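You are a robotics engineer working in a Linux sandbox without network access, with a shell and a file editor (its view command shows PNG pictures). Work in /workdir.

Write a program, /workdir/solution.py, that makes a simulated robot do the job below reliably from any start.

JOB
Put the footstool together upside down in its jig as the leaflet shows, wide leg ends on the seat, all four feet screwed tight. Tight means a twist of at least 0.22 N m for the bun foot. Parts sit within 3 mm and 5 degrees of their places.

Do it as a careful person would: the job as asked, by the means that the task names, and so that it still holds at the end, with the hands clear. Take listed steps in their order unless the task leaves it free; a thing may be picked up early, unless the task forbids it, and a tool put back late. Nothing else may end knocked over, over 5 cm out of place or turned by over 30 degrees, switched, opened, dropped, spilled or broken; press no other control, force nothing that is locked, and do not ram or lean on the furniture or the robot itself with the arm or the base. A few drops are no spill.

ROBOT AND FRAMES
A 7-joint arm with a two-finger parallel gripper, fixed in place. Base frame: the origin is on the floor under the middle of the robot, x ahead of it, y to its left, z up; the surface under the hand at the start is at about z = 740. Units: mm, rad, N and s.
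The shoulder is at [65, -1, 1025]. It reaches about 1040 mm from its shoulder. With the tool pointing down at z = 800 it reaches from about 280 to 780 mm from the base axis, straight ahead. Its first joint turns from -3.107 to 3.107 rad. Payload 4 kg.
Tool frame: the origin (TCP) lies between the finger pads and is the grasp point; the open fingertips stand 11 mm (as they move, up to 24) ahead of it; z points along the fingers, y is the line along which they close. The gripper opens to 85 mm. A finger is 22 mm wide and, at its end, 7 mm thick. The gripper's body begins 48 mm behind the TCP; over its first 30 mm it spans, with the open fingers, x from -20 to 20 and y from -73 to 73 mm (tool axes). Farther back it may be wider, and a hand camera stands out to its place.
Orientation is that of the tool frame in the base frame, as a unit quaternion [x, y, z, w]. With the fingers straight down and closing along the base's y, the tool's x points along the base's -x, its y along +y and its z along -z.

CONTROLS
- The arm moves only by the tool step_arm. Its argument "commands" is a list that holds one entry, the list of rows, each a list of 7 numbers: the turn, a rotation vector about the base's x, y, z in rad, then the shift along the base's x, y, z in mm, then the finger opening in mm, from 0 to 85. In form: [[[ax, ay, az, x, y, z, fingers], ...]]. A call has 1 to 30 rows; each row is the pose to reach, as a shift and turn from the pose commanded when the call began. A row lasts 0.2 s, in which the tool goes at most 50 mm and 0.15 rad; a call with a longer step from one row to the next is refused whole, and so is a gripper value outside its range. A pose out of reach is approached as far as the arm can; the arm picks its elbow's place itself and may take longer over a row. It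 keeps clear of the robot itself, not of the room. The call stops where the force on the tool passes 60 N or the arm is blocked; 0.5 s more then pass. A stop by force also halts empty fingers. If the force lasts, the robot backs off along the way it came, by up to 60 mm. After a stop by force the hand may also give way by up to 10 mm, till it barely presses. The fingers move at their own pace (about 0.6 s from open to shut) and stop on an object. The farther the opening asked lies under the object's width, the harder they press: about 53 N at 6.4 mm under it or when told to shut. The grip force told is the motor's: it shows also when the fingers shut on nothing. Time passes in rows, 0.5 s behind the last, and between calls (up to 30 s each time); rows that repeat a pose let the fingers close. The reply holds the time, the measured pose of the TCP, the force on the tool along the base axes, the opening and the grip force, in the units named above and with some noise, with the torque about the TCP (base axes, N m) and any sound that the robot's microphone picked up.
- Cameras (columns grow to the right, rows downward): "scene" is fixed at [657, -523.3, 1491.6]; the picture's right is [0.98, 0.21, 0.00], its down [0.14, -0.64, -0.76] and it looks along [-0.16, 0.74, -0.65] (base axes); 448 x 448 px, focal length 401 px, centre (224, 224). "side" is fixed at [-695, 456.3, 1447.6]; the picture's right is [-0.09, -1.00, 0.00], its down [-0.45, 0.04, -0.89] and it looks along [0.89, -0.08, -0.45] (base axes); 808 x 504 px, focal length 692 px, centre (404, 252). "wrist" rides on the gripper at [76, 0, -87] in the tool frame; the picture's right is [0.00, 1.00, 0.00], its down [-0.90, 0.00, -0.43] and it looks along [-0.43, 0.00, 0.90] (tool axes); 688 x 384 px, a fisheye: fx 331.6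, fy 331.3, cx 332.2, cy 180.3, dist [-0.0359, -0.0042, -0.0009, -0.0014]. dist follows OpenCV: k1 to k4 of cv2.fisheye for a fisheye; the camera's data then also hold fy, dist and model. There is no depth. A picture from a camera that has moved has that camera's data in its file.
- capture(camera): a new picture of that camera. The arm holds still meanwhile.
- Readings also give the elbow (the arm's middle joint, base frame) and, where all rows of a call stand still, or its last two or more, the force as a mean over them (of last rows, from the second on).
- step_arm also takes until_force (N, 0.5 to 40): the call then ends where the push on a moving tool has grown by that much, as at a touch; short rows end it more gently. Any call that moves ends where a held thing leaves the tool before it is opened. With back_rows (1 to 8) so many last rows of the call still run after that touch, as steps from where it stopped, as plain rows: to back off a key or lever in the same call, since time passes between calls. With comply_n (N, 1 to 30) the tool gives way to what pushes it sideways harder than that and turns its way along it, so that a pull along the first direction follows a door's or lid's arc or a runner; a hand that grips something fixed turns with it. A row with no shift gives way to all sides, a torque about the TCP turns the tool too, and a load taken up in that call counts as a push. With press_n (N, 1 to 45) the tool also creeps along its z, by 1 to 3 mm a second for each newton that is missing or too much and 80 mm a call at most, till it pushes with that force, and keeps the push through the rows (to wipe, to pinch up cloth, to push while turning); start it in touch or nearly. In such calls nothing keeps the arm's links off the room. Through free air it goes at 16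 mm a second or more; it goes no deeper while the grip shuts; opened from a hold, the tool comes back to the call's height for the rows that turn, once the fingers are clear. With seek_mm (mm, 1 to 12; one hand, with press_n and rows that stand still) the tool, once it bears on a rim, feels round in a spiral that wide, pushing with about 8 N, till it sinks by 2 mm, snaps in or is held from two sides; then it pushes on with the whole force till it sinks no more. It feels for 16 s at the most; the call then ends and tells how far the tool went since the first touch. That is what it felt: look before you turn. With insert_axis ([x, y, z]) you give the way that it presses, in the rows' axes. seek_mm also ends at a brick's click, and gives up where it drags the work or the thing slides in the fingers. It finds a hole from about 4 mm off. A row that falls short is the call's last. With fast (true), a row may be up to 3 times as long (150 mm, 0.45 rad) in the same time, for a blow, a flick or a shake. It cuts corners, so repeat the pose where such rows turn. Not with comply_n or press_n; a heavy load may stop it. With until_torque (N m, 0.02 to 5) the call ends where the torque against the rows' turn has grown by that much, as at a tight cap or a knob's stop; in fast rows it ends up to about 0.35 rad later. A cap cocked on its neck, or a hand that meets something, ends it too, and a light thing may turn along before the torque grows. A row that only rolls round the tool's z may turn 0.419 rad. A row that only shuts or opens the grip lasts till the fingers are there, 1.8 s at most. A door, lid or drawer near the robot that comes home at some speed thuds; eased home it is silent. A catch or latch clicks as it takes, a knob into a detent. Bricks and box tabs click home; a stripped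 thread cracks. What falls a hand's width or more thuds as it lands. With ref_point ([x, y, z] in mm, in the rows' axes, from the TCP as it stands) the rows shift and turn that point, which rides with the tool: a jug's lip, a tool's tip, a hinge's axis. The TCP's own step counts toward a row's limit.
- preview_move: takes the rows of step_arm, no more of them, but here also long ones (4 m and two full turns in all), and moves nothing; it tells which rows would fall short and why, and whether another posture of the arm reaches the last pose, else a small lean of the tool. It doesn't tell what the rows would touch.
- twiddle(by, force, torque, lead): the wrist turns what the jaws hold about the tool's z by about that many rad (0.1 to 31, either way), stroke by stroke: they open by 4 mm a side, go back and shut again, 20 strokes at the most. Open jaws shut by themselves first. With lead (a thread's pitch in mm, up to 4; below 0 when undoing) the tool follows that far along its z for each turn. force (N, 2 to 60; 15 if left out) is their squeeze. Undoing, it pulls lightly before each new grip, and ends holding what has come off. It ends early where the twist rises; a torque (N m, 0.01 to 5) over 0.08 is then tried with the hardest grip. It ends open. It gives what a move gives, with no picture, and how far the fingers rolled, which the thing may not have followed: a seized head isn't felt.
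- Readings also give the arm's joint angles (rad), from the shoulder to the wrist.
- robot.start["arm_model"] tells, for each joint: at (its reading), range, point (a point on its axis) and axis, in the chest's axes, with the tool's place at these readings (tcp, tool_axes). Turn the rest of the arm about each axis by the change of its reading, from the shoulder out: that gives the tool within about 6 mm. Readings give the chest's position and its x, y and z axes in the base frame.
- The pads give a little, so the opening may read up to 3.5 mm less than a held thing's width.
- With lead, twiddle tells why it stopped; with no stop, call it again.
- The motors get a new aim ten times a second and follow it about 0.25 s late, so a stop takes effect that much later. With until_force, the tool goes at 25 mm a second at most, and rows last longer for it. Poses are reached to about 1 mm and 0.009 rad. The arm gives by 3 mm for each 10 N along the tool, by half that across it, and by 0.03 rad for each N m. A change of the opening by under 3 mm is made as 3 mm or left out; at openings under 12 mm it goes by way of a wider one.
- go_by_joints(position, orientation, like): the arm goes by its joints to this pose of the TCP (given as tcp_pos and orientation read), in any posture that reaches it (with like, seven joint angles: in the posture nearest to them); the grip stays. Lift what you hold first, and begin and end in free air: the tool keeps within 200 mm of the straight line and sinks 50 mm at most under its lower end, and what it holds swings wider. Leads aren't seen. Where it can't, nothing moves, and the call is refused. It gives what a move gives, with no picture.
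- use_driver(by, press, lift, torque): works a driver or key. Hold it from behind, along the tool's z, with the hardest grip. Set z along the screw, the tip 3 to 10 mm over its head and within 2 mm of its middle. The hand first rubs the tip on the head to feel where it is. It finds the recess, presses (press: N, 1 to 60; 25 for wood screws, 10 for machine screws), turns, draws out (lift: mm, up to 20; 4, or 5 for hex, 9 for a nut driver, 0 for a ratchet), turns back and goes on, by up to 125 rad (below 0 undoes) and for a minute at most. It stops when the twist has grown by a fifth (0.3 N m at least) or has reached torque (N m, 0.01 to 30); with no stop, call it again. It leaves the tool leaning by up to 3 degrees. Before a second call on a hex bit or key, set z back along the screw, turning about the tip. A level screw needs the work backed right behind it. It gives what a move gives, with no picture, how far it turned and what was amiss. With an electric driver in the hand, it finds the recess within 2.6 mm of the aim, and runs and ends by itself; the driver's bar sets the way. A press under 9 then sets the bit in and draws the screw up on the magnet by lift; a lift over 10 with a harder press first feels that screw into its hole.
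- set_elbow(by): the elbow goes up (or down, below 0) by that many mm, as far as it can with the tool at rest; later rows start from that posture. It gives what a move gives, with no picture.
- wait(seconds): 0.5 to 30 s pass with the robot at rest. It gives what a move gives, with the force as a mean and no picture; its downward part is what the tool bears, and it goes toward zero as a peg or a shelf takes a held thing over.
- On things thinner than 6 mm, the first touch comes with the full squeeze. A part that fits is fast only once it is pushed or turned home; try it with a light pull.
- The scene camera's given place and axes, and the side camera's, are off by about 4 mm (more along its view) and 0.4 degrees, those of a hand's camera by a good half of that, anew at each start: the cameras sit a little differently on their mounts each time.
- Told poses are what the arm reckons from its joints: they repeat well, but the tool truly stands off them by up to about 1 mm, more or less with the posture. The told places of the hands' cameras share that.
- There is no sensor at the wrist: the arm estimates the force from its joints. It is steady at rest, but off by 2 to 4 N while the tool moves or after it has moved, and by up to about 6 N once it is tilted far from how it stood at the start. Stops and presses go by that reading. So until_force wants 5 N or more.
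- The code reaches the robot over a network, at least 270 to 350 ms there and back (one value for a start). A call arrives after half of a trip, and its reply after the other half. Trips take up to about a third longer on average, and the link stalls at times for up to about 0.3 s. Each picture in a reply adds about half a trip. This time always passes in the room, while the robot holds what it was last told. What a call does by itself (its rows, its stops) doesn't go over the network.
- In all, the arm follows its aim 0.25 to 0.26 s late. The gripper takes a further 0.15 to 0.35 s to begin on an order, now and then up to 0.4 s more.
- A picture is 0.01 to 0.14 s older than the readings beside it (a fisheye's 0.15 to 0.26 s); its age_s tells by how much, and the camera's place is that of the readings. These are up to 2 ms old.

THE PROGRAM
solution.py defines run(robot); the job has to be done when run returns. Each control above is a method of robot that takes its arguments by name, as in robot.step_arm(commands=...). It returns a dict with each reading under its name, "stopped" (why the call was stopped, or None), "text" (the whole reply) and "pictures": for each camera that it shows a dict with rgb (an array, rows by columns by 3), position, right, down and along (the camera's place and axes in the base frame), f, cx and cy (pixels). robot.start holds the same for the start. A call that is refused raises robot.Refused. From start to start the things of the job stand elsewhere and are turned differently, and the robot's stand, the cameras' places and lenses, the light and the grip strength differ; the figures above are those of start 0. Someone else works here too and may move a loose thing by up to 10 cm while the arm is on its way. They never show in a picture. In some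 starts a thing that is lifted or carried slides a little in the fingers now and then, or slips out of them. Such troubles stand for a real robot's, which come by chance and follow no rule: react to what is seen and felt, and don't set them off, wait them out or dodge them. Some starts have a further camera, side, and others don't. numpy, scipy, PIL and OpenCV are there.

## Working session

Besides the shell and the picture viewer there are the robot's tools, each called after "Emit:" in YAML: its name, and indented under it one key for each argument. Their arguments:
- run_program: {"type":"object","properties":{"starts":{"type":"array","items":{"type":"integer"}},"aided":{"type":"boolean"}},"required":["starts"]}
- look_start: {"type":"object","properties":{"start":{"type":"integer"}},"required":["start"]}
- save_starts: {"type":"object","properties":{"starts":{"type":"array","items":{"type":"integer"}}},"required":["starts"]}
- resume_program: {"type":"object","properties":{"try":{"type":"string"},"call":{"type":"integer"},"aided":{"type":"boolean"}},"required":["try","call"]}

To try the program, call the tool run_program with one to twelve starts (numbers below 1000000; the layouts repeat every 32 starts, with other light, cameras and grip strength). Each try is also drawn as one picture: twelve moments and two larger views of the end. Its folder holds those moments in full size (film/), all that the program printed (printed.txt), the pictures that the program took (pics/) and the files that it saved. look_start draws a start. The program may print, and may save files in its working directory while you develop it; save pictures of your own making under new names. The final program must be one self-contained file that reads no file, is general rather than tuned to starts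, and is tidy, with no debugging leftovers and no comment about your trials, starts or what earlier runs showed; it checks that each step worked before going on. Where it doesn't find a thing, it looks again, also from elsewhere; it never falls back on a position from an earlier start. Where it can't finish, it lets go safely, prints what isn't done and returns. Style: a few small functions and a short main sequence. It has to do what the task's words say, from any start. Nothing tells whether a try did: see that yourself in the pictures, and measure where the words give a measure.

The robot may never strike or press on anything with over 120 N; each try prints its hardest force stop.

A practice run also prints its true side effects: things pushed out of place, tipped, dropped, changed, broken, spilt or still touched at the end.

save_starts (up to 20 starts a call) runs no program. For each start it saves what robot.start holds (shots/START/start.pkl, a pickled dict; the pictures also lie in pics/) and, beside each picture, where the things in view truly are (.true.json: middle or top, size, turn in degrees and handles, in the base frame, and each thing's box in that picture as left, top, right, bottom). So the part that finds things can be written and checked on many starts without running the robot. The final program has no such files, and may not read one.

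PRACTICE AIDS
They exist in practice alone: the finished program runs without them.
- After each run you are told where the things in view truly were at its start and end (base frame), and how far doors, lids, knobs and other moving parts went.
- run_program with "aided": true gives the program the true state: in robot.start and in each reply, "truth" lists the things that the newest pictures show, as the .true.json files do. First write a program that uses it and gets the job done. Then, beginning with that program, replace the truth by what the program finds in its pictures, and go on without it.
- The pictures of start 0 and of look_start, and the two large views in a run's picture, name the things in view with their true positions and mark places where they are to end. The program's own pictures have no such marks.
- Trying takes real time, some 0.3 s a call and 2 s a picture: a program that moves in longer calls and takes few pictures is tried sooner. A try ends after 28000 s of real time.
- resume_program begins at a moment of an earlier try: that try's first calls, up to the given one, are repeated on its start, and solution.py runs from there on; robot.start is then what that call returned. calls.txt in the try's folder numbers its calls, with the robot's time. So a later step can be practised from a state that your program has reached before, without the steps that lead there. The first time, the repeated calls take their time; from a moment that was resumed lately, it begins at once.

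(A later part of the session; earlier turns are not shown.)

```bash
cd /workdir && grep -n "" runs/020_start136/dbg.txt | sed -n 1,260p | cut -c1-220
```

```text
1:[3 t10]       fit seat [487.1 233.2 808. ] moved [8.7 4.3 0. ] [ 0.  0. -0.] q0.94 [ 0.3  0.9 -2.1]
2:[13 t27]       fit seat [487.9 233.9 808. ] moved [ 1.1 -0.1  0. ] [ 0.  0. -0.] q0.93 [-1.4 -0.5 -2.9]
3:[13 t27] find_seat  -> True (1.8s)
4:[15 t31] find_parts [487.93 233.87 808.  ] -> leg[205. 309. 807.] up1.00 q0.99; leg[167. 444. 807.] up1.00 q0.97; leg[422. 476. 807.] up1.00 q0.97; leg[343. 427. 807.] up1.00 q0.94 (3.2s)
5:[15 t31] plan_grasp leg[205. 309. 807.] up1.00 q0.99 -> lean 0.00 roll -0.00 pitch 0.00 z 49 open 54 (0.0s)
6:[17 t36] find_parts [487.93 233.87 808.  ] -> leg[205. 309. 807.] up1.00 q0.98; leg[167. 443. 807.] up1.00 q0.95 (1.6s)
7:[17 t36] plan_grasp leg[205. 309. 807.] up1.00 q0.98 -> lean 0.00 roll -0.00 pitch 0.00 z 49 open 54 (0.0s)
8:[19 t40]       fit leg [204.6 308.7 806.7] moved [-0.  -0.1 -0.3] [-0. -0. -0.] q0.96 
9:[21 t43]       fit leg [204.6 309.1 806.8] moved [ 0.3  0.1 -0.2] [-0.  0.  0.] q0.96 
10:[23 t46]       fit leg [204.5 309.2 807. ] moved [-0.1 -0.  -0.3] [-0.  0. -0.] q0.96 [-0.  0.  0.]
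11:[23 t46] close_in leg[205. 309. 807.] up1.00 q0.98 -> True (0.2s)
12:[23 t46] pick leg[205. 309. 807.] up1.00 q0.99 -> True (1.9s)
13:[24 t50]    NOTE heard thud
14:[24 t50] DROP leg row 11 of 16 at [ 26.  81. 204.]
15:[25 t51] onto_rods UPSET injected drop
16:[29 t57] withdraw  -> None (0.0s)
17:[30 t59] recover  -> None (0.0s)
18:[31 t59]    TRUTH after drop leg [47. 38. 55.] tilt 0 yaw -27.0
19:[31 t59]    TRUTH after drop leg [ 33. 238.  -1.] tilt 0 yaw -91.0
20:[31 t59]    TRUTH after drop leg [-80. 375.  -1.] tilt 0 yaw -164.0
21:[31 t59]    TRUTH after drop leg [125. 217.  -1.] tilt 0 yaw -72.0
22:[34 t60]       fit seat [488.6 234.1 808. ] moved [ 0.7 -0.3  0. ] [0. 0. 0.] q0.94 
23:[34 t60]       fit leg [602.1 234.  861.8] moved [ 2.2 -2.2 -1.2] [ 0.01  0.01 -0.  ] q0.03 
24:[36 t64]       fit seat [488.7 234.  808. ] moved [-0.  -0.2  0. ] [ 0.  0. -0.] q0.98 
25:[36 t64]       fit leg [597.5 236.3 860.5] moved [ 0.7  2.9 -2.5] [-0.02  0.    0.  ] q0.09 
26:[36 t64] seen_at leg -> False (0.2s)
27:[38 t67] find_parts [488.74 233.96 808.  ] -> stretcher[664.  44. 760.] up1.00 q0.94; stretcher[618.  90. 760.] up1.00 q0.88; leg[424. 474. 807.] up1.00 q0.97; leg[495. 294. 863.] up1.00 q0.96; leg[345. 425. 807.] up1
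28:[38 t67] plan_grasp leg[495. 294. 863.] up1.00 q0.96 -> lean 0.00 roll 0.26 pitch 0.00 z 49 open 54 (0.0s)
29:[40 t73] find_parts [488.74 233.96 808.  ] -> leg[494. 294. 863.] up1.00 q1.00 (0.7s)
30:[40 t73] plan_grasp leg[494. 294. 863.] up1.00 q1.00 -> lean 0.00 roll 0.26 pitch 0.00 z 49 open 54 (0.0s)
31:[42 t76]       fit leg [495.1 295.  863.1] moved [0.8 0.1 0.1] [ 0.  0. -0.] q0.98 
32:[44 t79]       fit leg [495.  295.3 862.6] moved [ 0.9  0.4 -0.4] [ 0.  0. -0.] q0.97 
33:[46 t82]       fit leg [495.1 295.7 863. ] moved [ 0.5 -0.   0.1] [-0.  0.  0.] q0.94 [-0.2  0.   0. ]
34:[46 t82] close_in leg[494. 294. 863.] up1.00 q1.00 -> True (0.2s)
35:[46 t82] pick leg[495. 294. 863.] up1.00 q0.96 -> True (1.0s)
36:[48 t85]       fit leg [ 599.1  233.  1026.4] moved [-0.2 -0.  -0.2] [ 0. -0. -0.] q0.86 [-0.  0.  0.]
37:[48 t85]       fit seat [488.4 234.4 808. ] moved [0.1 0.6 0. ] [0. 0. 0.] q0.98 
38:[50 t86]       fit leg [ 599.   234.2 1015.4] moved [ 0.1 -0.  -0. ] [-0. -0. -0.] q0.88 [-0.  0.  0.]
39:[50 t86]       fit seat [488.5 234.1 808. ] moved [-0.2 -0.3  0. ] [ 0.  0. -0.] q0.96 
40:[53 t89]       fit leg [598.9 234.3 991.8] moved [ 0.1 -0.   0. ] [ 0. -0.  0.] q0.87 [-0.  0.  0.]
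41:[53 t89] onto_rods [ 78. -78.  55.] -> True (0.2s)
42:[55 t98] slide_home [ 78. -78.  55.] -> True (0.0s)
43:[55 t98] install leg -> True (11.1s)
44:[55 t98] plan_grasp leg[345. 425. 807.] up1.00 q0.90 -> lean 0.00 roll 0.01 pitch 0.00 z 49 open 54 (0.0s)
45:[57 t101] find_parts [488.49 234.06 808.  ] -> leg[423. 476. 807.] up1.00 q0.98; leg[344. 427. 807.] up1.00 q0.94 (0.9s)
46:[57 t101] plan_grasp leg[344. 427. 807.] up1.00 q0.94 -> lean 0.00 roll -0.00 pitch 0.00 z 49 open 54 (0.0s)
47:[59 t104]       fit leg [343.9 426.8 806.6] moved [ 0.3  0.  -0.4] [-0.  0.  0.] q0.93 
48:[61 t107]       fit leg [343.7 427.2 806.3] moved [ 0.6  0.3 -0.7] [ 0. -0.  0.] q0.94 
49:[63 t109]       fit leg [344.2 426.9 806.5] moved [ 0.3  0.  -0.9] [ 0.01 -0.    0.  ] q0.88 [0.3 0.  0. ]
50:[63 t109] close_in leg[344. 427. 807.] up1.00 q0.94 -> True (0.1s)
51:[63 t109] pick leg[345. 425. 807.] up1.00 q0.90 -> True (1.2s)
52:[64 t113]    NOTE heard thud
53:[64 t113] DROP leg row 4 of 14 at [ 34. 239. 198.]
54:[65 t115] onto_rods UPSET injected drop
55:[69 t120] withdraw  -> None (0.0s)
56:[70 t122] recover  -> None (0.0s)
57:[71 t122]    TRUTH after drop leg [ 77. -78.  55.] tilt 0 yaw -46.0
58:[71 t122]    TRUTH after drop leg [-15. 311. -37.] tilt 94 yaw -103.0
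59:[71 t122]    TRUTH after drop leg [-81. 376.  -1.] tilt 0 yaw -164.0
60:[71 t122]    TRUTH after drop leg [125. 218.  -1.] tilt 0 yaw -72.0
61:[73 t125]       fit seat [487.8 233.2 808. ] moved [-1.  -0.1  0. ] [0. 0. 0.] q0.94 
62:[73 t125]       fit leg [490.3 119.6 862.6] moved [-0.6 -4.2 -0.4] [ 0.02 -0.    0.  ] q0.09 
63:[75 t128]       fit seat [488.2 233.4 808. ] moved [ 0.4 -0.1  0. ] [ 0.  0. -0.] q0.88 
64:[75 t128]       fit leg [486.7 125.8 860.5] moved [ 1.   2.8 -2.5] [-0.02  0.01  0.  ] q0.08 
65:[75 t128] seen_at leg -> False (0.2s)
66:[77 t131] find_parts [488.19 233.43 808.  ] -> stretcher[664.  44. 760.] up1.00 q0.94; stretcher[619.  90. 760.] up1.00 q0.90; leg[424. 474. 807.] up1.00 q0.96; leg[261. 442. 772.] up-0.09 q0.83 (4.4s)
67:[77 t131] plan_grasp leg[424. 474. 807.] up1.00 q0.96 -> lean 0.00 roll 0.00 pitch 0.00 z 49 open 54 (0.0s)
68:[79 t138] find_parts [488.19 233.43 808.  ] -> leg[424. 477. 807.] up1.00 q0.96 (1.0s)
69:[79 t138] plan_grasp leg[424. 477. 807.] up1.00 q0.96 -> lean 0.00 roll 0.00 pitch 0.00 z 49 open 54 (0.0s)
70:[81 t141]       fit leg [423.6 476.9 806.8] moved [ 0.  -0.  -0.2] [ 0.  0. -0.] q0.93 
71:[83 t144]       fit leg [423.8 477.3 806.4] moved [ 0.5  0.  -0.6] [ 0. -0. -0.] q0.94 
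72:[85 t146]       fit leg [423.9 477.6 806.4] moved [ 0.8 -0.  -0.3] [-0. -0. -0.] q0.93 [-0.  0.  0.]
73:[85 t146] close_in leg[424. 477. 807.] up1.00 q0.96 -> True (0.1s)
74:[85 t146] pick leg[424. 474. 807.] up1.00 q0.96 -> True (1.2s)
75:[87 t152]       fit leg [ 488.6  124.  1026.6] moved [ 0.1 -0.   0.2] [ 0. -0.  0.] q0.87 [-0.  0.  0.]
76:[87 t152]       fit seat [487.9 233.3 808. ] moved [-0.3  0.1  0. ] [0. 0. 0.] q0.97 
77:[89 t153]       fit leg [ 488.1  124.  1014.5] moved [ 0.  -0.   0.2] [-0.  0. -0.] q0.94 [-0.  0.  0.]
78:[89 t153]       fit seat [488.  233.1 808. ] moved [-0.  -0.2  0. ] [0. 0. 0.] q0.97 
79:[92 t157]       fit leg [487.9 123.  992.2] moved [0.1 0.  0.1] [ 0. -0. -0.] q0.95 [0. 0. 0.]
80:[92 t157] onto_rods [-78. -78.  55.] -> True (0.3s)
81:[94 t166] slide_home [-78. -78.  55.] -> True (0.0s)
82:[94 t166] install leg -> True (7.4s)
83:[94 t166] plan_grasp leg[261. 442. 772.] up-0.09 q0.83 -> lean 0.61 roll -1.30 pitch -1.05 z -41 open 61 (0.1s)
84:[96 t170] find_parts [488.04 233.13 808.  ] -> leg[259. 444. 772.] up-0.00 q0.80 (0.3s)
85:[96 t170] plan_grasp leg[259. 444. 772.] up-0.00 q0.80 -> lean 0.52 roll -1.28 pitch -1.05 z -41 open 61 (0.1s)
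86:[98 t173]       fit leg [259.2 444.2 771.8] moved [-0.1 -0.3  0. ] [-0.01  0.01  0.  ] q0.61 
87:[100 t176]       fit leg [257.8 444.  775.3] moved [-3.7  0.2  1.3] [-0.    0.01  0.  ] q0.38 
88:[102 t178]       fit leg [256.8 444.9 771.2] moved [-1.1 -0.   1.8] [-0.03  0.05 -0.  ] q0.34 [-0.3  0.   0. ]
89:[102 t178]       fit leg [257.4 444.8 767.1] moved [ 0.8 -0.   4.7] [-0.    0.04 -0.  ] q0.39 [-0.4  0.   0. ]
90:[102 t178]       fit leg [257.1 444.9 765.7] moved [-0.  -0.   3.3] [-0.    0.21 -0.  ] q0.41 [-0.1  0.   0. ]
91:[102 t178]       fit leg [257.7 444.7 778.4] moved [-0.1 -0.   0. ] [-0.   -0.15 -0.  ] q0.30 [-0.1  0.   0. ]
92:[102 t178]       fit leg [258.7 444.6 758.1] moved [ 1.3 -0.   5.3] [ 0.    0.17 -0.  ] q0.43 [-0.2  0.   0. ]
93:[102 t178]       fit leg [258.1 444.7 786.9] moved [ 0.  0. -0.] [-0. -0. -0.] q0.00 [-0.2  0.   0. ]
94:[102 t178]       fit leg [258.3 444.6 761.8] moved [ 2.5 -0.   7.8] [-0.01 -0.08 -0.  ] q0.44 [-0.1  0.   0. ]
95:[102 t178]       fit leg [270.6 442.  738.2] moved [-0.1 -0.   5.2] [-0.  -0.2  0. ] q0.31 [-0.1  0.   0. ]
96:[102 t178]       fit leg [261.4 443.9 781.8] moved [-1.1 -0.   5.6] [-0.01  0.06 -0.  ] q0.41 [-0.2  0.   0. ]
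97:[102 t178] close_in leg[259. 444. 772.] up-0.00 q0.80 -> True (0.2s)
98:[102 t178] pick leg[261. 442. 772.] up-0.09 q0.83 -> True (0.7s)
99:[103 t182]    NOTE heard thud
100:[103 t182] DROP leg row 4 of 19 at [-13. 311. 133.]
101:[104 t183] park UPSET injected drop
102:[108 t190] withdraw  -> None (0.0s)
103:[109 t192] recover  -> None (0.0s)
104:[110 t192]    TRUTH after drop leg [ 78. -78.  55.] tilt 0 yaw -46.0
105:[110 t192]    TRUTH after drop leg [ -2. 299. -37.] tilt 94 yaw -103.0
106:[110 t192]    TRUTH after drop leg [-79. 376.  -1.] tilt 0 yaw -164.0
107:[110 t192]    TRUTH after drop leg [-79. -79.  55.] tilt 0 yaw -109.0
108:[112 t196]       fit seat [488.  234.7 808. ] moved [1.1 1.2 0. ] [0. 0. 0.] q0.86 
109:[112 t196]       fit leg [492.4 343.1 862.1] moved [ 1.7 -4.5 -0.9] [0.02 0.01 0.  ] q0.05 
110:[114 t199]       fit seat [487.7 234.9 808. ] moved [-0.1  0.3  0. ] [ 0.  0. -0.] q0.83 
111:[114 t199]       fit leg [483.8 343.3 861.6] moved [-4.1  1.5 -1.4] [-0.01 -0.02 -0.  ] q0.09 
112:[114 t199] seen_at leg -> False (0.1s)
113:[116 t203] find_parts [487.67 234.86 808.  ] -> stretcher[664.  44. 760.] up1.00 q0.94; stretcher[618.  90. 760.] up1.00 q0.89; leg[278. 442. 771.] up-0.08 q0.87 (3.0s)
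114:[116 t203] plan_grasp leg[278. 442. 771.] up-0.08 q0.87 -> lean 0.60 roll -1.26 pitch -1.05 z -41 open 61 (0.0s)
115:[118 t209] find_parts [487.67 234.86 808.  ] -> leg[276. 443. 772.] up0.01 q0.84 (0.3s)
116:[118 t209] plan_grasp leg[276. 443. 772.] up0.01 q0.84 -> lean 0.66 roll -1.23 pitch -0.90 z -40 open 61 (0.1s)
117:[120 t212]       fit leg [274.9 444.  771. ] moved [ 0.8 -0.4  1.2] [0.   0.02 0.  ] q0.66 
118:[122 t214]       fit leg [275.4 444.7 770.1] moved [ 1.6 -1.1  0.9] [0.01 0.07 0.  ] q0.76 
119:[124 t217]       fit leg [275.7 444.2 767.9] moved [-4.2 -0.  -1.1] [-0.01 -0.08  0.  ] q0.46 [-0.  0.  0.]
120:[124 t217]       fit leg [276.6 444.1 766.9] moved [0.3 0.  2.3] [-0.01 -0.14  0.  ] q0.61 [0. 0. 0.]
121:[124 t217] close_in leg[276. 443. 772.] up0.01 q0.84 -> True (0.1s)
122:[124 t217] pick leg[278. 442. 771.] up-0.08 q0.87 -> True (0.6s)
123:[127 t227] park  -> None (0.3s)
124:[127 t227] plan_grasp leg[270. 555. 771.] up-0.06 q1.00 -> lean 0.73 roll -0.15 pitch -0.90 z -40 open 61 (0.1s)
125:[129 t230] find_parts [487.67 234.86 808.  ] -> leg[277. 549. 773.] up-0.11 q0.88 (0.9s)
126:[129 t230] plan_grasp leg[277. 549. 773.] up-0.11 q0.88 -> lean 0.78 roll -0.14 pitch -0.90 z -40 open 61 (0.1s)
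127:[131 t232]       fit leg [276.6 548.6 769.7] moved [2.7 0.  1.3] [-0.    0.02 -0.  ] q0.89 
128:[133 t235]       fit leg [276.6 548.1 769.1] moved [3.3 0.2 1.7] [-0.    0.01 -0.  ] q0.73 
129:[135 t238]       fit leg [276.  547.5 769.1] moved [-3.2 -0.   0.8] [0.01 0.03 0.  ] q0.44 [-0.1  0.   0. ]
130:[135 t238]       fit leg [277.2 549.6 764.3] moved [-2.8 -0.   3.2] [-0.   -0.09  0.  ] q0.50 [-0.3  0.   0. ]
131:[135 t238]       fit leg [277.3 549.7 764. ] moved [-2.6 -0.   0.8] [-0.    0.06  0.  ] q0.50 [-0.3  0.   0. ]
132:[135 t238]       fit leg [275.  545.8 778.2] moved [-0.1 -0.   1.1] [ 0.01 -0.1   0.  ] q0.38 [-0.2  0.   0. ]
133:[135 t238]       fit leg [277.5 550.  757.7] moved [-0.2 -0.1  4.5] [0.   0.22 0.  ] q0.68 [-0.6  0.   0. ]
134:[135 t238] close_in leg[277. 549. 773.] up-0.11 q0.88 -> True (0.2s)
135:[135 t238] pick leg[270. 555. 771.] up-0.06 q1.00 -> True (1.3s)
136:[138 t246] park  -> None (0.4s)
137:[138 t246] plan_grasp leg[270. 555. 771.] up-0.06 q1.00 -> lean 0.73 roll -0.15 pitch -0.90 z -40 open 61 (0.1s)
138:[140 t249] find_parts [487.67 234.86 808.  ] -> leg[269. 552. 774.] up-0.13 q0.91 (0.9s)
139:[140 t249] plan_grasp leg[269. 552. 774.] up-0.13 q0.91 -> lean 0.80 roll -0.15 pitch -0.90 z -40 open 61 (0.0s)
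140:[142 t252]       fit leg [268.8 551.5 769.7] moved [ 3.9 -0.1  1.5] [ 0.    0.01 -0.  ] q0.87 
141:[144 t255]       fit leg [267.9 551.4 769.4] moved [ 4.1 -0.8  2.1] [ 0.01  0.01 -0.  ] q0.75 
142:[146 t258]       fit leg [267.9 550.2 770. ] moved [-3.3 -0.   1.8] [ 0.    0.07 -0.  ] q0.40 [-0.1  0.   0. ]
143:[146 t258]       fit leg [269.3 552.7 765.8] moved [-2.4 -0.   3.8] [-0.   -0.08 -0.  ] q0.45 [-0.1  0.   0. ]
144:[146 t258]       fit leg [269.3 552.7 765.7] moved [-1.8 -0.   1.4] [-0.    0.07 -0.  ] q0.44 [-0.1  0.   0. ]
145:[146 t258]       fit leg [267.8 550.1 779.4] moved [0. 0. 0.] [-0.  0.  0.] q0.00 [-0.1  0.   0. ]
146:[146 t258]       fit leg [269.6 553.2 758.1] moved [-0.4 -0.   5.5] [-0.   0.2 -0. ] q0.63 [-0.1  0.   0. ]
147:[146 t258] close_in leg[269. 552. 774.] up-0.13 q0.91 -> True (0.2s)
148:[146 t258] pick leg[270. 555. 771.] up-0.06 q1.00 -> True (1.3s)
149:[149 t265] park  -> None (0.2s)
150:[149 t265] plan_grasp leg[270. 555. 771.] up-0.06 q1.00 -> lean 0.73 roll -0.15 pitch -0.90 z -40 open 61 (0.0s)
151:[151 t268] find_parts [487.67 234.86 808.  ] -> leg[269. 552. 773.] up-0.11 q0.90 (0.5s)
152:[151 t268] plan_grasp leg[269. 552. 773.] up-0.11 q0.90 -> lean 0.78 roll -0.15 pitch -0.90 z -40 open 61 (0.0s)
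153:[153 t270]       fit leg [268.2 550.7 769.8] moved [ 3.  -0.5  1.8] [0.   0.02 0.  ] q0.88 
154:[155 t274]       fit leg [268.1 549.7 769.8] moved [ 2.9 -0.1  2.6] [-0. -0.  0.] q0.76 
155:[157 t276]       fit leg [267.9 549.7 768.3] moved [-4.8  0.   1.7] [0.02 0.02 0.  ] q0.51 [0.1 0.  0. ]
156:[157 t276]       fit leg [268.5 550.7 766. ] moved [-1.7 -0.   5.2] [-0.   -0.03  0.  ] q0.54 [-0.4  0.   0. ]
157:[157 t276]       fit leg [269.  551.5 765.1] moved [-2.  -0.   1.9] [ 0.    0.08 -0.  ] q0.51 [-0.1  0.   0. ]
158:[157 t276]       fit leg [267.  548.  777.1] moved [-2.1 -0.   1.7] [-0.  -0.1 -0. ] q0.40 [-0.5  0.   0. ]
159:[157 t276]       fit leg [269.1 551.7 758.5] moved [ 0.5 -0.   5.8] [0.   0.21 0.  ] q0.50 [-0.  0.  0.]
160:[157 t276]       fit leg [267.6 549.2 787.2] moved [ 0. -0.  0.] [-0.  0. -0.] q0.00 [-0.3  0.   0. ]
161:[157 t276]       fit leg [276.  563.8 766.8] moved [ 3.7 -0.  -4.9] [-0.   -0.38 -0.  ] q0.24 [-0.5  0.   0. ]
162:[157 t276]       fit leg [279.2 569.1 745.8] moved [ 0.2 -0.1 -0.2] [-0.02  0.14 -0.  ] q0.09 [-1.1  0.   0. ]
163:[157 t276]       fit leg [273.8 559.9 785.2] moved [ 2.8 -0.   0.1] [-0.01 -0.21  0.  ] q0.19 [-0.2  0.   0. ]
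164:[157 t276] close_in leg[269. 552. 773.] up-0.11 q0.90 -> True (0.2s)
165:[157 t276] pick leg[270. 555. 771.] up-0.06 q1.00 -> True (0.9s)
166:[160 t283] park  -> None (0.2s)
167:[160 t283] plan_grasp leg[270. 555. 771.] up-0.06 q1.00 -> lean 0.73 roll -0.15 pitch -0.90 z -40 open 61 (0.1s)
168:[162 t285] find_parts [487.67 234.86 808.  ] -> leg[269. 553. 773.] up-0.11 q0.87 (0.9s)
169:[162 t285] plan_grasp leg[269. 553. 773.] up-0.11 q0.87 -> lean 0.78 roll -0.15 pitch -0.90 z -40 open 61 (0.0s)
170:[164 t288]       fit leg [268.6 552.6 769.6] moved [ 3.  -0.3  0.7] [ 0.    0.02 -0.  ] q0.83 
171:[166 t291]       fit leg [268.  552.2 769.3] moved [ 3.2 -0.8  1.3] [ 0.01  0.02 -0.  ] q0.72 
172:[168 t294]       fit leg [267.6 551.4 771.3] moved [-0.7 -0.   1.5] [-0.    0.04 -0.  ] q0.44 [-0.2  0.   0. ]
173:[168 t294]       fit leg [268.8 553.5 764.7] moved [-2.1 -0.   4.2] [-0.01 -0.12  0.  ] q0.56 [-0.4  0.   0. ]
174:[168 t294]       fit leg [269.  553.9 764.7] moved [-1.7 -0.   1.2] [-0.01  0.06  0.  ] q0.62 [-0.2  0.   0. ]
175:[168 t294] close_in leg[269. 553. 773.] up-0.11 q0.87 -> True (0.2s)
176:[168 t294] pick leg[270. 555. 771.] up-0.06 q1.00 -> True (1.2s)
177:[171 t301] park  -> None (0.3s)
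178:[171 t301] plan_grasp leg[270. 555. 771.] up-0.06 q1.00 -> lean 0.73 roll -0.15 pitch -0.90 z -40 open 61 (0.1s)
179:[173 t304] find_parts [487.67 234.86 808.  ] -> leg[268. 552. 772.] up-0.03 q0.81 (0.6s)
180:[173 t304] plan_grasp leg[268. 552. 772.] up-0.03 q0.81 -> lean 0.40 roll -0.16 pitch -1.20 z 50 open 54 (0.0s)
181:[175 t307] find_parts [487.67 234.86 808.  ] -> leg[268. 550. 771.] up-0.09 q0.89; foot[169. 451. 774.] up0.14 q0.68 (0.8s)
182:[175 t307] plan_grasp leg[268. 550. 771.] up-0.09 q0.89 -> lean 0.76 roll -0.14 pitch -0.90 z -40 open 61 (0.0s)
183:[177 t311] find_parts [487.67 234.86 808.  ] -> leg[268. 552. 772.] up-0.09 q0.86 (0.6s)
184:[177 t311] plan_grasp leg[268. 552. 772.] up-0.09 q0.86 -> lean 0.76 roll -0.14 pitch -0.90 z -40 open 61 (0.0s)
185:[179 t314]       fit leg [268.4 551.9 769.7] moved [2.  0.2 0. ] [-0.01  0.03  0.  ] q0.85 
186:[181 t317]       fit leg [267.8 551.4 769.9] moved [1.7 0.  0.7] [0.   0.02 0.  ] q0.73 
187:[183 t320]       fit leg [268.1 550.6 771.2] moved [-0.1 -0.   1.2] [-0.02 -0.    0.  ] q0.53 [-0.5  0.   0. ]
188:[183 t320]       fit leg [269.2 552.5 763.3] moved [-2.7 -0.   4.1] [-0.   -0.05  0.  ] q0.65 [-0.2  0.   0. ]
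189:[183 t320] close_in leg[268. 552. 772.] up-0.09 q0.86 -> True (0.2s)
190:[183 t320] pick leg[270. 555. 771.] up-0.06 q1.00 -> True (2.6s)
191:[186 t327] park  -> None (0.3s)
192:[186 t327] plan_grasp leg[270. 555. 771.] up-0.06 q1.00 -> lean 0.73 roll -0.15 pitch -0.90 z -40 open 61 (0.1s)
193:[188 t329] find_parts [487.67 234.86 808.  ] -> leg[269. 554. 772.] up-0.10 q0.91 (0.8s)
194:[188 t329] plan_grasp leg[269. 554. 772.] up-0.10 q0.91 -> lean 0.77 roll -0.15 pitch -0.90 z -40 open 61 (0.0s)
195:[190 t332]       fit leg [268.8 553.8 770.1] moved [1.9 0.2 0.6] [ 0.    0.03 -0.  ] q0.86 
196:[192 t335]       fit leg [268.5 553.5 770.7] moved [1.2 0.1 1. ] [-0.  0. -0.] q0.69 
197:[194 t337]       fit leg [268.7 553.7 768.7] moved [-3.3 -0.   0.5] [-0.02 -0.   -0.  ] q0.41 [-0.1  0.   0. ]
198:[194 t337]       fit leg [269.7 555.5 764.2] moved [-2.5  0.   3.2] [-0.   -0.08 -0.  ] q0.65 [0.1 0.  0. ]
199:[194 t337] close_in leg[269. 554. 772.] up-0.10 q0.91 -> True (0.2s)
200:[194 t337] pick leg[270. 555. 771.] up-0.06 q1.00 -> True (1.2s)
201:[197 t344] park  -> None (0.3s)
202:[197 t344] plan_grasp leg[270. 555. 771.] up-0.06 q1.00 -> lean 0.73 roll -0.15 pitch -0.90 z -40 open 61 (0.1s)
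203:[199 t347] find_parts [487.67 234.86 808.  ] -> leg[268. 553. 772.] up-0.02 q0.83 (0.9s)
204:[199 t347] plan_grasp leg[268. 553. 772.] up-0.02 q0.83 -> lean 0.39 roll -0.19 pitch -1.20 z 50 open 54 (0.1s)
205:[201 t350] find_parts [487.67 234.86 808.  ] -> leg[267. 552. 772.] up-0.09 q0.92; foot[168. 451. 773.] up0.09 q0.72 (1.3s)
206:[201 t350] plan_grasp leg[267. 552. 772.] up-0.09 q0.92 -> lean 0.76 roll -0.16 pitch -0.90 z -40 open 61 (0.1s)
207:[203 t355] find_parts [487.67 234.86 808.  ] -> leg[267. 553. 772.] up-0.09 q0.93 (0.6s)
208:[203 t355] plan_grasp leg[267. 553. 772.] up-0.09 q0.93 -> lean 0.77 roll -0.16 pitch -0.90 z -40 open 61 (0.0s)
209:[205 t357]       fit leg [267.9 552.5 770.1] moved [1.9 0.5 0.3] [-0.01  0.02 -0.  ] q0.82 
210:[207 t360]       fit leg [267.  552.6 770. ] moved [ 1.9 -0.3  0.7] [ 0.01  0.02 -0.  ] q0.68 
211:[209 t363]       fit leg [268.  552.4 766.9] moved [-5.2 -0.   0.7] [-0.01  0.01  0.  ] q0.40 [-0.1  0.   0. ]
212:[209 t363]       fit leg [268.9 553.9 764.4] moved [-2.4 -0.   3.6] [-0.   -0.07  0.  ] q0.62 [-0.  0.  0.]
213:[209 t363] close_in leg[267. 553. 772.] up-0.09 q0.93 -> True (0.2s)
214:[209 t363] pick leg[270. 555. 771.] up-0.06 q1.00 -> True (3.3s)
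215:[212 t370] park  -> None (0.3s)
216:[212 t370] plan_grasp leg[270. 555. 771.] up-0.06 q1.00 -> lean 0.73 roll -0.15 pitch -0.90 z -40 open 61 (0.1s)
217:[214 t372] find_parts [487.67 234.86 808.  ] -> leg[268. 553. 772.] up-0.10 q0.87 (0.6s)
218:[214 t372] plan_grasp leg[268. 553. 772.] up-0.10 q0.87 -> lean 0.77 roll -0.16 pitch -0.90 z -40 open 61 (0.0s)
219:[216 t375]       fit leg [267.6 553.  770. ] moved [ 2.3 -0.1  0.7] [-0.    0.02  0.  ] q0.84 
220:[218 t379]       fit leg [267.5 552.5 770.4] moved [1.8 0.1 1.1] [-0.  0. -0.] q0.66 
221:[220 t381]       fit leg [267.2 552.8 766.3] moved [-6.3  0.   0.9] [-0.01  0.03  0.  ] q0.54 [0.1 0.  0. ]
222:[220 t381]       fit leg [268.1 554.3 764.7] moved [-2.6  0.   3.7] [-0.   -0.07  0.  ] q0.57 [0.1 0.  0. ]
223:[220 t381]       fit leg [268.1 554.3 763.3] moved [-3.4 -0.   1.6] [ 0.    0.05 -0.  ] q0.67 [-0.2  0.   0. ]
224:[220 t381] close_in leg[268. 553. 772.] up-0.10 q0.87 -> True (0.2s)
225:[220 t381] pick leg[270. 555. 771.] up-0.06 q1.00 -> True (0.9s)
226:[223 t388] park  -> None (0.3s)
227:[223 t388] plan_grasp leg[270. 555. 771.] up-0.06 q1.00 -> lean 0.73 roll -0.15 pitch -0.90 z -40 open 61 (0.1s)
228:[225 t391] find_parts [487.67 234.86 808.  ] -> leg[268. 553. 774.] up-0.13 q0.88 (1.0s)
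229:[225 t391] plan_grasp leg[268. 553. 774.] up-0.13 q0.88 -> lean 0.80 roll -0.17 pitch -0.90 z -40 open 61 (0.0s)
230:[227 t394]       fit leg [267.6 552.5 769.8] moved [ 3.7 -0.2  1.7] [-0.    0.01  0.  ] q0.87 
231:[229 t397]       fit leg [267.9 551.9 768.7] moved [4.7 0.4 2.1] [-0.01  0.01  0.  ] q0.73 
232:[231 t400]       fit leg [266.7 551.  773.4] moved [-0.6 -0.   1.5] [-0.    0.05 -0.  ] q0.45 [-0.3  0.   0. ]
233:[231 t400]       fit leg [268.1 553.4 764.8] moved [-3.9  0.   4.1] [-0.   -0.03 -0.  ] q0.58 [0. 0. 0.]
234:[231 t400]       fit leg [268.5 554.  765.4] moved [-2.9  0.   0.9] [-0.01  0.07 -0.  ] q0.59 [0. 0. 0.]
235:[231 t400]       fit leg [265.7 549.4 780. ] moved [-0.1 -0.   1.7] [-0.   -0.06  0.  ] q0.26 [-0.1  0.   0. ]
236:[231 t400]       fit leg [268.8 554.5 758.4] moved [-1.1 -0.   5. ] [-0.    0.21  0.  ] q0.67 [-0.4  0.   0. ]
237:[231 t400] close_in leg[268. 553. 774.] up-0.13 q0.88 -> True (0.2s)
238:[231 t400] pick leg[270. 555. 771.] up-0.06 q1.00 -> True (1.5s)
239:[234 t408] park  -> None (0.4s)
240:[234 t408] plan_grasp leg[270. 555. 771.] up-0.06 q1.00 -> lean 0.73 roll -0.15 pitch -0.90 z -40 open 61 (0.1s)
241:[236 t411] find_parts [487.67 234.86 808.  ] -> leg[267. 552. 771.] up-0.06 q0.84 (0.8s)
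242:[236 t411] plan_grasp leg[267. 552. 771.] up-0.06 q0.84 -> lean 0.73 roll -0.15 pitch -0.90 z -40 open 61 (0.0s)
243:[238 t414]       fit leg [267.2 551.6 770.7] moved [ 0.6  0.1 -0.1] [-0.01  0.04  0.  ] q0.83 
244:[240 t417]       fit leg [268.  551.6 769.9] moved [ 1.4  0.7 -0.5] [-0.02  0.06  0.  ] q0.68 
245:[242 t420]       fit leg [267.4 552.8 765.7] moved [-5.7 -0.  -0.8] [ 0.01 -0.05 -0.  ] q0.57 [-0.2  0.   0. ]
246:[242 t420]       fit leg [267.7 553.3 764.9] moved [-1. -0.  3.] [-0.   -0.09 -0.  ] q0.59 [-0.2  0.   0. ]
247:[242 t420]       fit leg [267.7 553.3 765.1] moved [-0.4 -0.   0.3] [-0.01  0.06 -0.  ] q0.62 [-0.2  0.   0. ]
248:[242 t420] close_in leg[267. 552. 771.] up-0.06 q0.84 -> True (0.2s)
249:[242 t420] pick leg[270. 555. 771.] up-0.06 q1.00 -> True (1.2s)
250:[245 t427] park  -> None (0.4s)
251:[245 t427] plan_grasp leg[270. 555. 771.] up-0.06 q1.00 -> lean 0.73 roll -0.15 pitch -0.90 z -40 open 61 (0.1s)
252:[247 t429] find_parts [487.67 234.86 808.  ] -> leg[270. 555. 774.] up-0.14 q0.89 (0.8s)
253:[247 t429] plan_grasp leg[270. 555. 774.] up-0.14 q0.89 -> lean 0.81 roll -0.14 pitch -0.90 z -40 open 61 (0.1s)
254:[249 t432]       fit leg [268.8 553.8 770. ] moved [ 4.  -0.2  2. ] [0. 0. 0.] q0.86 
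255:[251 t435]       fit leg [268.6 553.5 769.7] moved [ 4.2 -0.2  2.3] [-0.   -0.01  0.  ] q0.78 
256:[253 t438]       fit leg [268.2 553.  771.1] moved [-3.  -0.   1.4] [-0.01  0.08  0.  ] q0.38 [-0.1  0.   0. ]
257:[253 t438]       fit leg [268.9 554.3 766.2] moved [-2.6  0.   4.9] [ 0.01  0.02 -0.  ] q0.61 [0.2 0.  0. ]
258:[253 t438] close_in leg[270. 555. 774.] up-0.14 q0.89 -> True (0.2s)
259:[253 t438] pick leg[270. 555. 771.] up-0.06 q1.00 -> True (1.3s)
260:[256 t445] park  -> None (0.3s)
```

```bash
cd /workdir && for r in runs/0{0,1}*_start*; do [ -f $r/dbg.txt ] && grep -H "slipped" $r/dbg.txt | head -3 | cut -c1-120; done; ls runs | cut -d_ -f1 | uniq -c
```

```text
runs/011_start6/dbg.txt:[95 t174] park UPSET the part slipped out
runs/013_start61/dbg.txt:[125 t220] park UPSET the part slipped out
runs/017_start82/dbg.txt:[58 t117] onto_rods UPSET the part slipped out
runs/017_start82/dbg.txt:[110 t222] park UPSET the part slipped out
runs/018_start101/dbg.txt:[24 t52] onto_rods UPSET the part slipped out
runs/018_start104/dbg.txt:[97 t186] onto_rods UPSET the part slipped out
runs/018_start105/dbg.txt:[41 t83] onto_rods UPSET the part slipped out
runs/018_start107/dbg.txt:[42 t84] onto_rods UPSET the part slipped out
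runs/018_start118/dbg.txt:[24 t50] onto_rods UPSET the part slipped out
runs/018_start99/dbg.txt:[59 t115] onto_rods UPSET the part slipped out
runs/019_start101/dbg.txt:[144 t376] park UPSET the part slipped out
runs/019_start101/dbg.txt:[180 t446] onto_rods UPSET the part slipped out
      1 003
      1 004
      1 005
      4 006
      6 007
      1 008
      1 009
      1 010
      6 011
      6 012
      8 013
      1 014
      1 015
      1 016
     12 017
     12 018
      1 019
      6 020
```

```bash
cd /workdir && cat tmp/fake.py; cat tmp/land.py; cat tmp/h5.py
```

```text
"""Kinematic stand-in with a crude renderer, to exercise the program's logic."""
exec(open('tmp/vlib.py').read())
import geo, traceback
class Refused(Exception): pass
WOODC=np.array([110,77,63]); 
class Thing:
    def __init__(s,shape,pose,notch=False): s.shape,s.pose,s.notch,s.rod,s.turn=shape,pose,notch,False,0
def pieces(shape):
    if shape is STRETCHER: return [lattice([a,b],[-12.7,12.7],[-8,8]) for a,b in zip(span(-125.5,125.5,20),span(-125.5,125.5,20)[1:])]
    z=np.unique(shape.skin[:,2].round(3)); r=[np.hypot(*shape.skin[abs(shape.skin[:,2]-h)<.01,:2].T).max() for h in z]
    R=[level(np.arange(32)*np.pi/16)*a+h*UP for a,h in zip(r,z)]
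    return [np.vstack(p) for p in zip(R,R[1:])]
PIECES={s:pieces(s) for s in (LEG,FOOT,STRETCHER)}
class Fake:
    Refused=Refused
    def __init__(s,n,slip=0.0,seed=0):
        s.rng=np.random.default_rng(seed+n); s.slip=slip; s.t=0; s.n=0; s.warn=[]
        st=pickle.load(open(f'shots/{n}/start.pkl','rb')); s.start=st; s.lens={k:v for k,v in st['pictures']['wrist'].items() if k!='rgb'}
        s.pose=frame(st['tcp_pos'],Rotation.from_quat(st['orientation']).as_rotvec()); s.w=85.; s.held=None; s.j7=st['joint angles'][6]
        c,yaw=trueseat(n); s.seat=frame([*c,808],yaw*UP); s.things=[]
        for t in truth0(n):
            sh=LEG if ' leg' in t['name'] else FOOT if 'bun' in t['name'] else STRETCHER if 'stretcher' in t['name'] else None
            if sh is None: continue
            p=np.array(t['centre']); P=frame(p,np.radians(t['yaw'])*UP)
            if sh is LEG and t['tilt']: P=frame(p,(np.radians(t['yaw'])+np.pi*(level(np.radians(t['yaw']))@p<0))*UP)@frame(turn=(0,1.63,0))
            if sh is FOOT and t['tilt']:
                x,y,_=within(s.seat,p); d=np.argmax([x-150,-210-x,y-440,-440-y]); P=frame(p,(yaw+[0,np.pi,np.pi/2,-np.pi/2][d])*UP)@frame(turn=(0,np.radians(t['tilt']),0))
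            s.things.append(Thing(sh,P,sh is STRETCHER and t['tilt']==0))
        u,v=np.meshgrid(np.arange(688.),np.arange(384.)); s.rays=geo.ray({**s.lens,'right':[1,0,0],'down':[0,1,0],'along':[0,0,1]},np.dstack([u,v]))
        s.mount=frame(s.rng.normal(0,1,3),s.rng.normal(0,.002,3))
        s.rods=carry(s.seat,fourfold(lattice([78],[78],[140])))
    def reply(s,stopped=None):
        s.t+=0.85; s.n+=1
        return {'tcp_pos':(s.pose[:3,3]+s.rng.normal(0,.1,3)).tolist(),'orientation':Rotation.from_matrix(s.pose[:3,:3]).as_quat().tolist(),'gripper_width':s.w,'stopped':stopped,'joint angles':[0]*6+[s.j7],'time_s':s.t,'text':''}
    def capture(s,camera):
        s.t+=.6; s.n+=1
        if camera!='wrist': return {'pictures':{camera:s.start['pictures'][camera]}}
        told=s.pose@CAMERA; eye=told@s.mount
        pic={**s.lens,'position':told[:3,3].tolist(),'right':told[:3,0].tolist(),'down':told[:3,1].tolist(),'along':told[:3,2].tolist()}
        E=np.linalg.inv(s.seat)@eye; d=s.rays@E[:3,:3].T; im=np.zeros((384,688,3),'u1'); im[:]=(90,100,135)
        def at(z): return E[:2,3]+d[...,:2]*((z-E[2,3])/np.minimum(d[...,2:],-1e-3))
        p=at(-56); im[(abs(p[...,0]+30)<180)&(abs(p[...,1])<440)]=(150,123,91)
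        V=View.__new__(View); V.lens=pic; V.eye=eye
        def fill(pts,col):
            if (within(eye,pts)[:,2]<1).any(): return
            cv2.fillConvexPoly(im,cv2.convexHull((V.project(pts)*16).round().astype('i4')),tuple(map(int,col)),cv2.LINE_8,4)
        def seat():
            for z in (-56,-40,-25,-12,0):
                o=np.linalg.norm(np.maximum(abs(at(z))-86,0),axis=-1); im[o<30]=(70,95,70)
            im[o<20]=(60,60,60)
        C=level(np.arange(24)*np.pi/12); done=False
        for t in sorted(s.things,key=lambda t:(t.pose[2,3]>815 and (t is s.held or abs(within(s.seat,t.pose[:3,3])[:2]).max()<120),t.pose[2,3]-.05*np.linalg.norm(t.pose[:3,3]-eye[:3,3]))):
            if not done and t.pose[2,3]>815 and (t is s.held or abs(within(s.seat,t.pose[:3,3])[:2]).max()<120): seat(); done=True
            e=within(t.pose,eye[:3,3]); col=WOODC*{LEG:.8,FOOT:1.1,STRETCHER:1.4}[t.shape]
            for pc in PIECES[t.shape]: fill(carry(t.pose,pc),col)
            if t.shape is STRETCHER:
                if t.notch==(e[2]>0): fill(carry(t.pose,lattice([-13,13],[-11,11],[8*np.sign(e[2])])),col*.55)
                for x in (-110.3,110.3): fill(carry(t.pose,C*4.5+[x,0,8*np.sign(e[2])]),(15,15,15))
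            else:
                h=t.shape.skin[:,2].max()
                if e[2]>h: fill(carry(t.pose,C*(4.4 if t.shape is LEG else 11)+(h+(t.shape is FOOT))*UP),(15,15,15) if t.shape is LEG else (105,102,96))
                if e[2]<-h: fill(carry(t.pose,C*4.4-h*UP),(15,15,15))
        if not done: seat()
        for b in box_points(hand_boxes(s.w)[:10]): fill(carry(s.pose,b),(25,25,25))
        pic['rgb']=np.clip(cv2.GaussianBlur(im,(0,0),.6)+s.rng.normal(0,1.5,im.shape),0,255).astype('u1'); s.last=pic
        return {'pictures':{'wrist':pic}}
    def rest_z(s,t,P):
        """lowest height that the part's middle may have here"""
        low=carry(P,t.shape.skin[:,:3]); holes=carry(P,lattice([-110.3,110.3] if t.shape is STRETCHER else [0],[0],[t.shape.skin[:,2].min()]))
        off=np.linalg.norm(holes[:,None,:2]-s.rods[:,:2],axis=2).min(1)
        if off.max()<14 and P[2,2]>.9 and low[:,2].min()>800:
            t.rod=off.max()<1.3 or t.rod and holes[:,2].min()<947
            return {LEG:863,STRETCHER:926,FOOT:953-min(t.turn*1.25/6.283,5)}[t.shape] if t.rod else 948+P[2,3]-holes[:,2].min()
        t.rod=False
        return P[2,3]-(low[:,2]-surface(s.seat,low)).min()
    def watch(s):
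        pts=[(n,p) for n,p in [('jig',carry(s.seat,JIG[JIG[:,2]<=0]))]+[(t.shape.name,carry(t.pose,t.shape.bulk)) for t in s.things if t is not s.held]]
        B=hand_boxes(s.w)
        for n,p in pts:
            if gap(s.pose,B,p)<.01 and not (n=='foot' and s.w<43): s.note('hand touches '+n)
        if headroom(s.pose,B,s.seat)<0: s.note('hand under surface')
        if s.held and not s.held.rod:
            for n,p in pts+[('rod',carry(s.seat,JIG[(JIG[:,2]>0)&(JIG[:,2]<138)]))]:
                if s.held.shape.contains(within(s.held.pose,p)).any(): s.note('held touches '+n)
    def note(s,w):
        if not s.warn or s.warn[-1][1]!=w: s.warn.append((s.n,w))
    def fingers(s,w):
        if s.held:
            if w>s.w+1: t,s.held=s.held,None; s.settle(t); s.w=w
            return
        for t in s.things:
            p=within(s.pose,carry(t.pose,t.shape.skin[:,:3])); p=p[(abs(p[:,0])<11)&(abs(p[:,1])<s.w/2+1)&(p[:,2]>-14)&(p[:,2]<22)]
            if len(p) and np.ptp(p[:,1])>w:
                if not t.rod: t.pose=frame(-s.pose[:3,1]*(p[:,1].max()+p[:,1].min())/2)@t.pose
                s.held,s.w,s.grip=t,np.ptp(p[:,1]),np.linalg.inv(s.pose)@t.pose; return
        s.w=w
    def settle(s,t):
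        P=t.pose.copy()
        if t.shape is STRETCHER:
            if P[2,2]<0: t.notch=not t.notch
            low=carry(P,[[-125,0,0],[125,0,0]]); low=low[np.argsort(low[:,2])]; d=unit((low[1]-low[0])*(1,1,0))
            P=frame((*(low[0]+125*d)[:2],P[2,3]),np.arctan2(d[1],d[0])*UP)
        elif P[2,2]>(.96 if t.shape is LEG else .7): P=frame(P[:3,3])
        elif t.shape is LEG: P=frame(P[:3,3],np.arctan2(P[1,2],P[0,2])*UP)@frame(turn=(0,1.63,0))
        P[2,3]=s.rest_z(t,P)
        if t.rod and t.shape is not STRETCHER: P[:2,3]=s.rods[np.linalg.norm(s.rods[:,:2]-P[:2,3],axis=1).argmin(),:2]
        t.pose=P
    def step_arm(s,commands,**kw):
        if 'seek_mm' in kw:
            t=s.held; k=np.linalg.norm(s.rods[:,:2]-t.pose[:2,3],axis=1).argmin(); d=np.r_[s.rods[k,:2]-t.pose[:2,3],953-t.pose[2,3]]; s.t+=10
            if np.linalg.norm(d[:2])<4.5: s.pose=frame(d)@s.pose; t.pose=s.pose@s.grip; t.rod=True
            return s.reply('sank')
        rows=np.array(commands[0]); P0=s.pose.copy(); prev=P0
        if not 1<=len(rows)<=30: raise Refused('rows')
        G=[]
        for r in rows:
            P=frame(turn=r[:3])@P0; P[:3,3]=P0[:3,3]+r[3:6]; d,a=apart(prev,P); tb=turn_between(prev,P)
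            if d>50 or a>(.419 if d<1 and abs(unit(tb)@prev[:3,2])>.999 else .15) or not 0<=r[6]<=85: raise Refused(f'step {d} {a} {r[6]}')
            G.append((P,r[6])); prev=P
        for P,w in G:
            d,a=apart(s.pose,P); s.t+=max(.2,d/25 if 'until_force' in kw else 0); A=s.pose
            if too_far(P,-5): s.note('out of reach'); return s.reply()
            if d<.01 and a<.001: s.fingers(w); s.watch(); continue
            if not s.held: s.w=w
            n=int(d/(.5 if 'until_force' in kw else 15))+1
            for k in range(1,n+1):
                Q=between(A,P,k/n); dr=wrap(roll(Q)-roll(s.pose))
                if s.held and s.held.rod and s.held.shape is FOOT and a>.2:
                    s.held.turn-=dr; s.held.pose[2,3]=953-min(s.held.turn*1.25/6.283,5)
                    if s.held.turn>25.2: s.held.turn=25.2; return s.reply('torque grew')
                elif s.held:
                    H=Q@s.grip
                    if H[2,3]<s.rest_z(s.held,H)-(1 if 'until_force' in kw else 6) and Q[2,3]<s.pose[2,3]-.01:
                        if 'until_force' not in kw: s.note('RAM')
                        return s.reply('force')
                    s.held.pose=H
                    if 'until_force' not in kw and not s.held.rod and s.rng.random()<s.slip:
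                        t,s.held=s.held,None; s.w=0; s.note('(slip)')
                        if t.shape is LEG: t.pose=frame(t.pose[:3,3],s.rng.uniform(0,6.3)*UP)@frame(turn=(0,1.6,0))
                        s.settle(t); return s.reply('the held thing left the tool')
                s.pose=Q; s.j7+=dr
                if abs(s.j7)>3.05: s.note('j7 limit')
                if k==n or k%8==0 or 'until_force' not in kw: s.watch()
        return s.reply()
    def go_by_joints(s,position,orientation,like):
        s.pose=frame(position,Rotation.from_quat(orientation).as_rotvec()); s.j7=float(roll(s.pose)); s.t+=7
        if s.held: s.held.pose=s.pose@s.grip
        return s.reply()
    def twiddle(s,by,force,torque,lead):
        s.fingers(0); t=s.held; s.held=None; s.w=61; s.t+=13
        if t: t.turn=min(t.turn+by,25.3); t.pose[2,3]=953-min(t.turn*1.25/6.283,5)
        return s.reply('the twist at the wrist rose to the torque asked for' if t and t.turn>25.2 else None)
def trace(name):
    f=globals()[name]
    def g(*a,**k):
        t=time.time(); r=f(*a,**k)
        if VERB: print(f'   [{R.n}] {name}',[x.name if isinstance(x,Shape) else (x.shape.name,x.pose[:3,3].round(),round(x.pose[2,2],2)) if isinstance(x,Part) else '' for x in a[1:2]],'->',r if isinstance(r,(bool,np.bool_)) or r is None else (f'lean {lean(r.tool):.2f} roll {roll(r.tool):.2f} pitch {pitch_of(r.held.grip):.2f} z {r.held.grip[2,3]:.0f} open {r.opening:.0f}' if isinstance(r,Grasp) else '.'),f'{time.time()-t:.1f}s',flush=True)
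        CNT[name,bool(name in('park','recover','withdraw') or r is not None and r is not False and r is not np.False_)]+=1
        return r
    globals()[name]=g
import collections
for n in ('pick','plan_grasp','close_in','park','onto_rods','slide_home','seen_at','screw','recover','withdraw'): trace(n)
if __name__=='__main__':
    VERB='v' in sys.argv; slip=.01 if 'slip' in sys.argv else 0
    for n in [int(a) for a in sys.argv[1:] if a.isdigit()]:
        R=Fake(n,slip); CNT=collections.Counter(); t0=time.time(); print('== layout',n,end=' ' if not VERB else '\n')
        if 'flip' in sys.argv:
            for t in R.things: t.notch=t.shape is STRETCHER and n%2==1
        try: run(R)
        except Exception: traceback.print_exc()
        if VERB:
            for t in R.things: print(t.shape.name,within(R.seat,t.pose[:3,3]).round(),(R.seat[:3,:3].T@t.pose[:3,2]).round(2))
        print('   sim',round(R.t),'calls',R.n,'real',round(time.time()-t0),'warn',R.warn,'fails',{k[0]:v for k,v in CNT.items() if not k[1]},'parks',CNT['park',True],'z',[round(t.pose[2,3]) for t in R.things],[t.notch for t in R.things if t.shape is STRETCHER],flush=True)
import re,sys
for r in sys.argv[1:]:
    T=open(f'runs/{r}/dbg.txt').read().split('\n'); print('==',r)
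    for i,l in enumerate(T):
        if ' DROP ' in l:
            tr=[x for x in T[i:i+16] if 'TRUTH after' in x]
            print(l.split('] ',1)[0]+']',l.split('DROP')[1].replace(' row','').strip(),'=>',' | '.join(re.sub(r'.*after drop \w+ ','',x).replace('yaw','y').replace('tilt','t') for x in tr if not re.search(r'\[ *-?7[6-9]\. +-?7[6-9]\. +(55|145)\.\]',x)))
exec(open('tmp/dlib.py').read())
r,name,lo,hi=sys.argv[1],sys.argv[2],int(sys.argv[3]),int(sys.argv[4]); sh=SH[name]; R=Run(r); P=np.array(eval(sys.argv[5]),float)
if r.startswith('012'):
    R.inst=[(k,True) for k,_ in R.inst]
W=carry(R.seat,P)
for n in R.finds:
    if not lo<=n<=hi: continue
    v=R.view(n); C=R.centre(v); t=time.time(); F=find_parts(v,R.seat,C,330,[],sh); t=time.time()-t
    due=np.linalg.norm((W-C)[:2])<330 and unit(v.eye[:3,3]-W)[2]>.6 and not sample(v.hidden,v.project([[W]]),1).any()
    print(n,'DUE' if due else '   ',f'{t:.0f}s',[(within(R.seat,p.pose[:3,3]).round().tolist(),round(float(np.degrees(np.arccos(p.pose[2,2])))),round(float(p.quality),2)) for p in F if p.shape is sh],flush=True)
```

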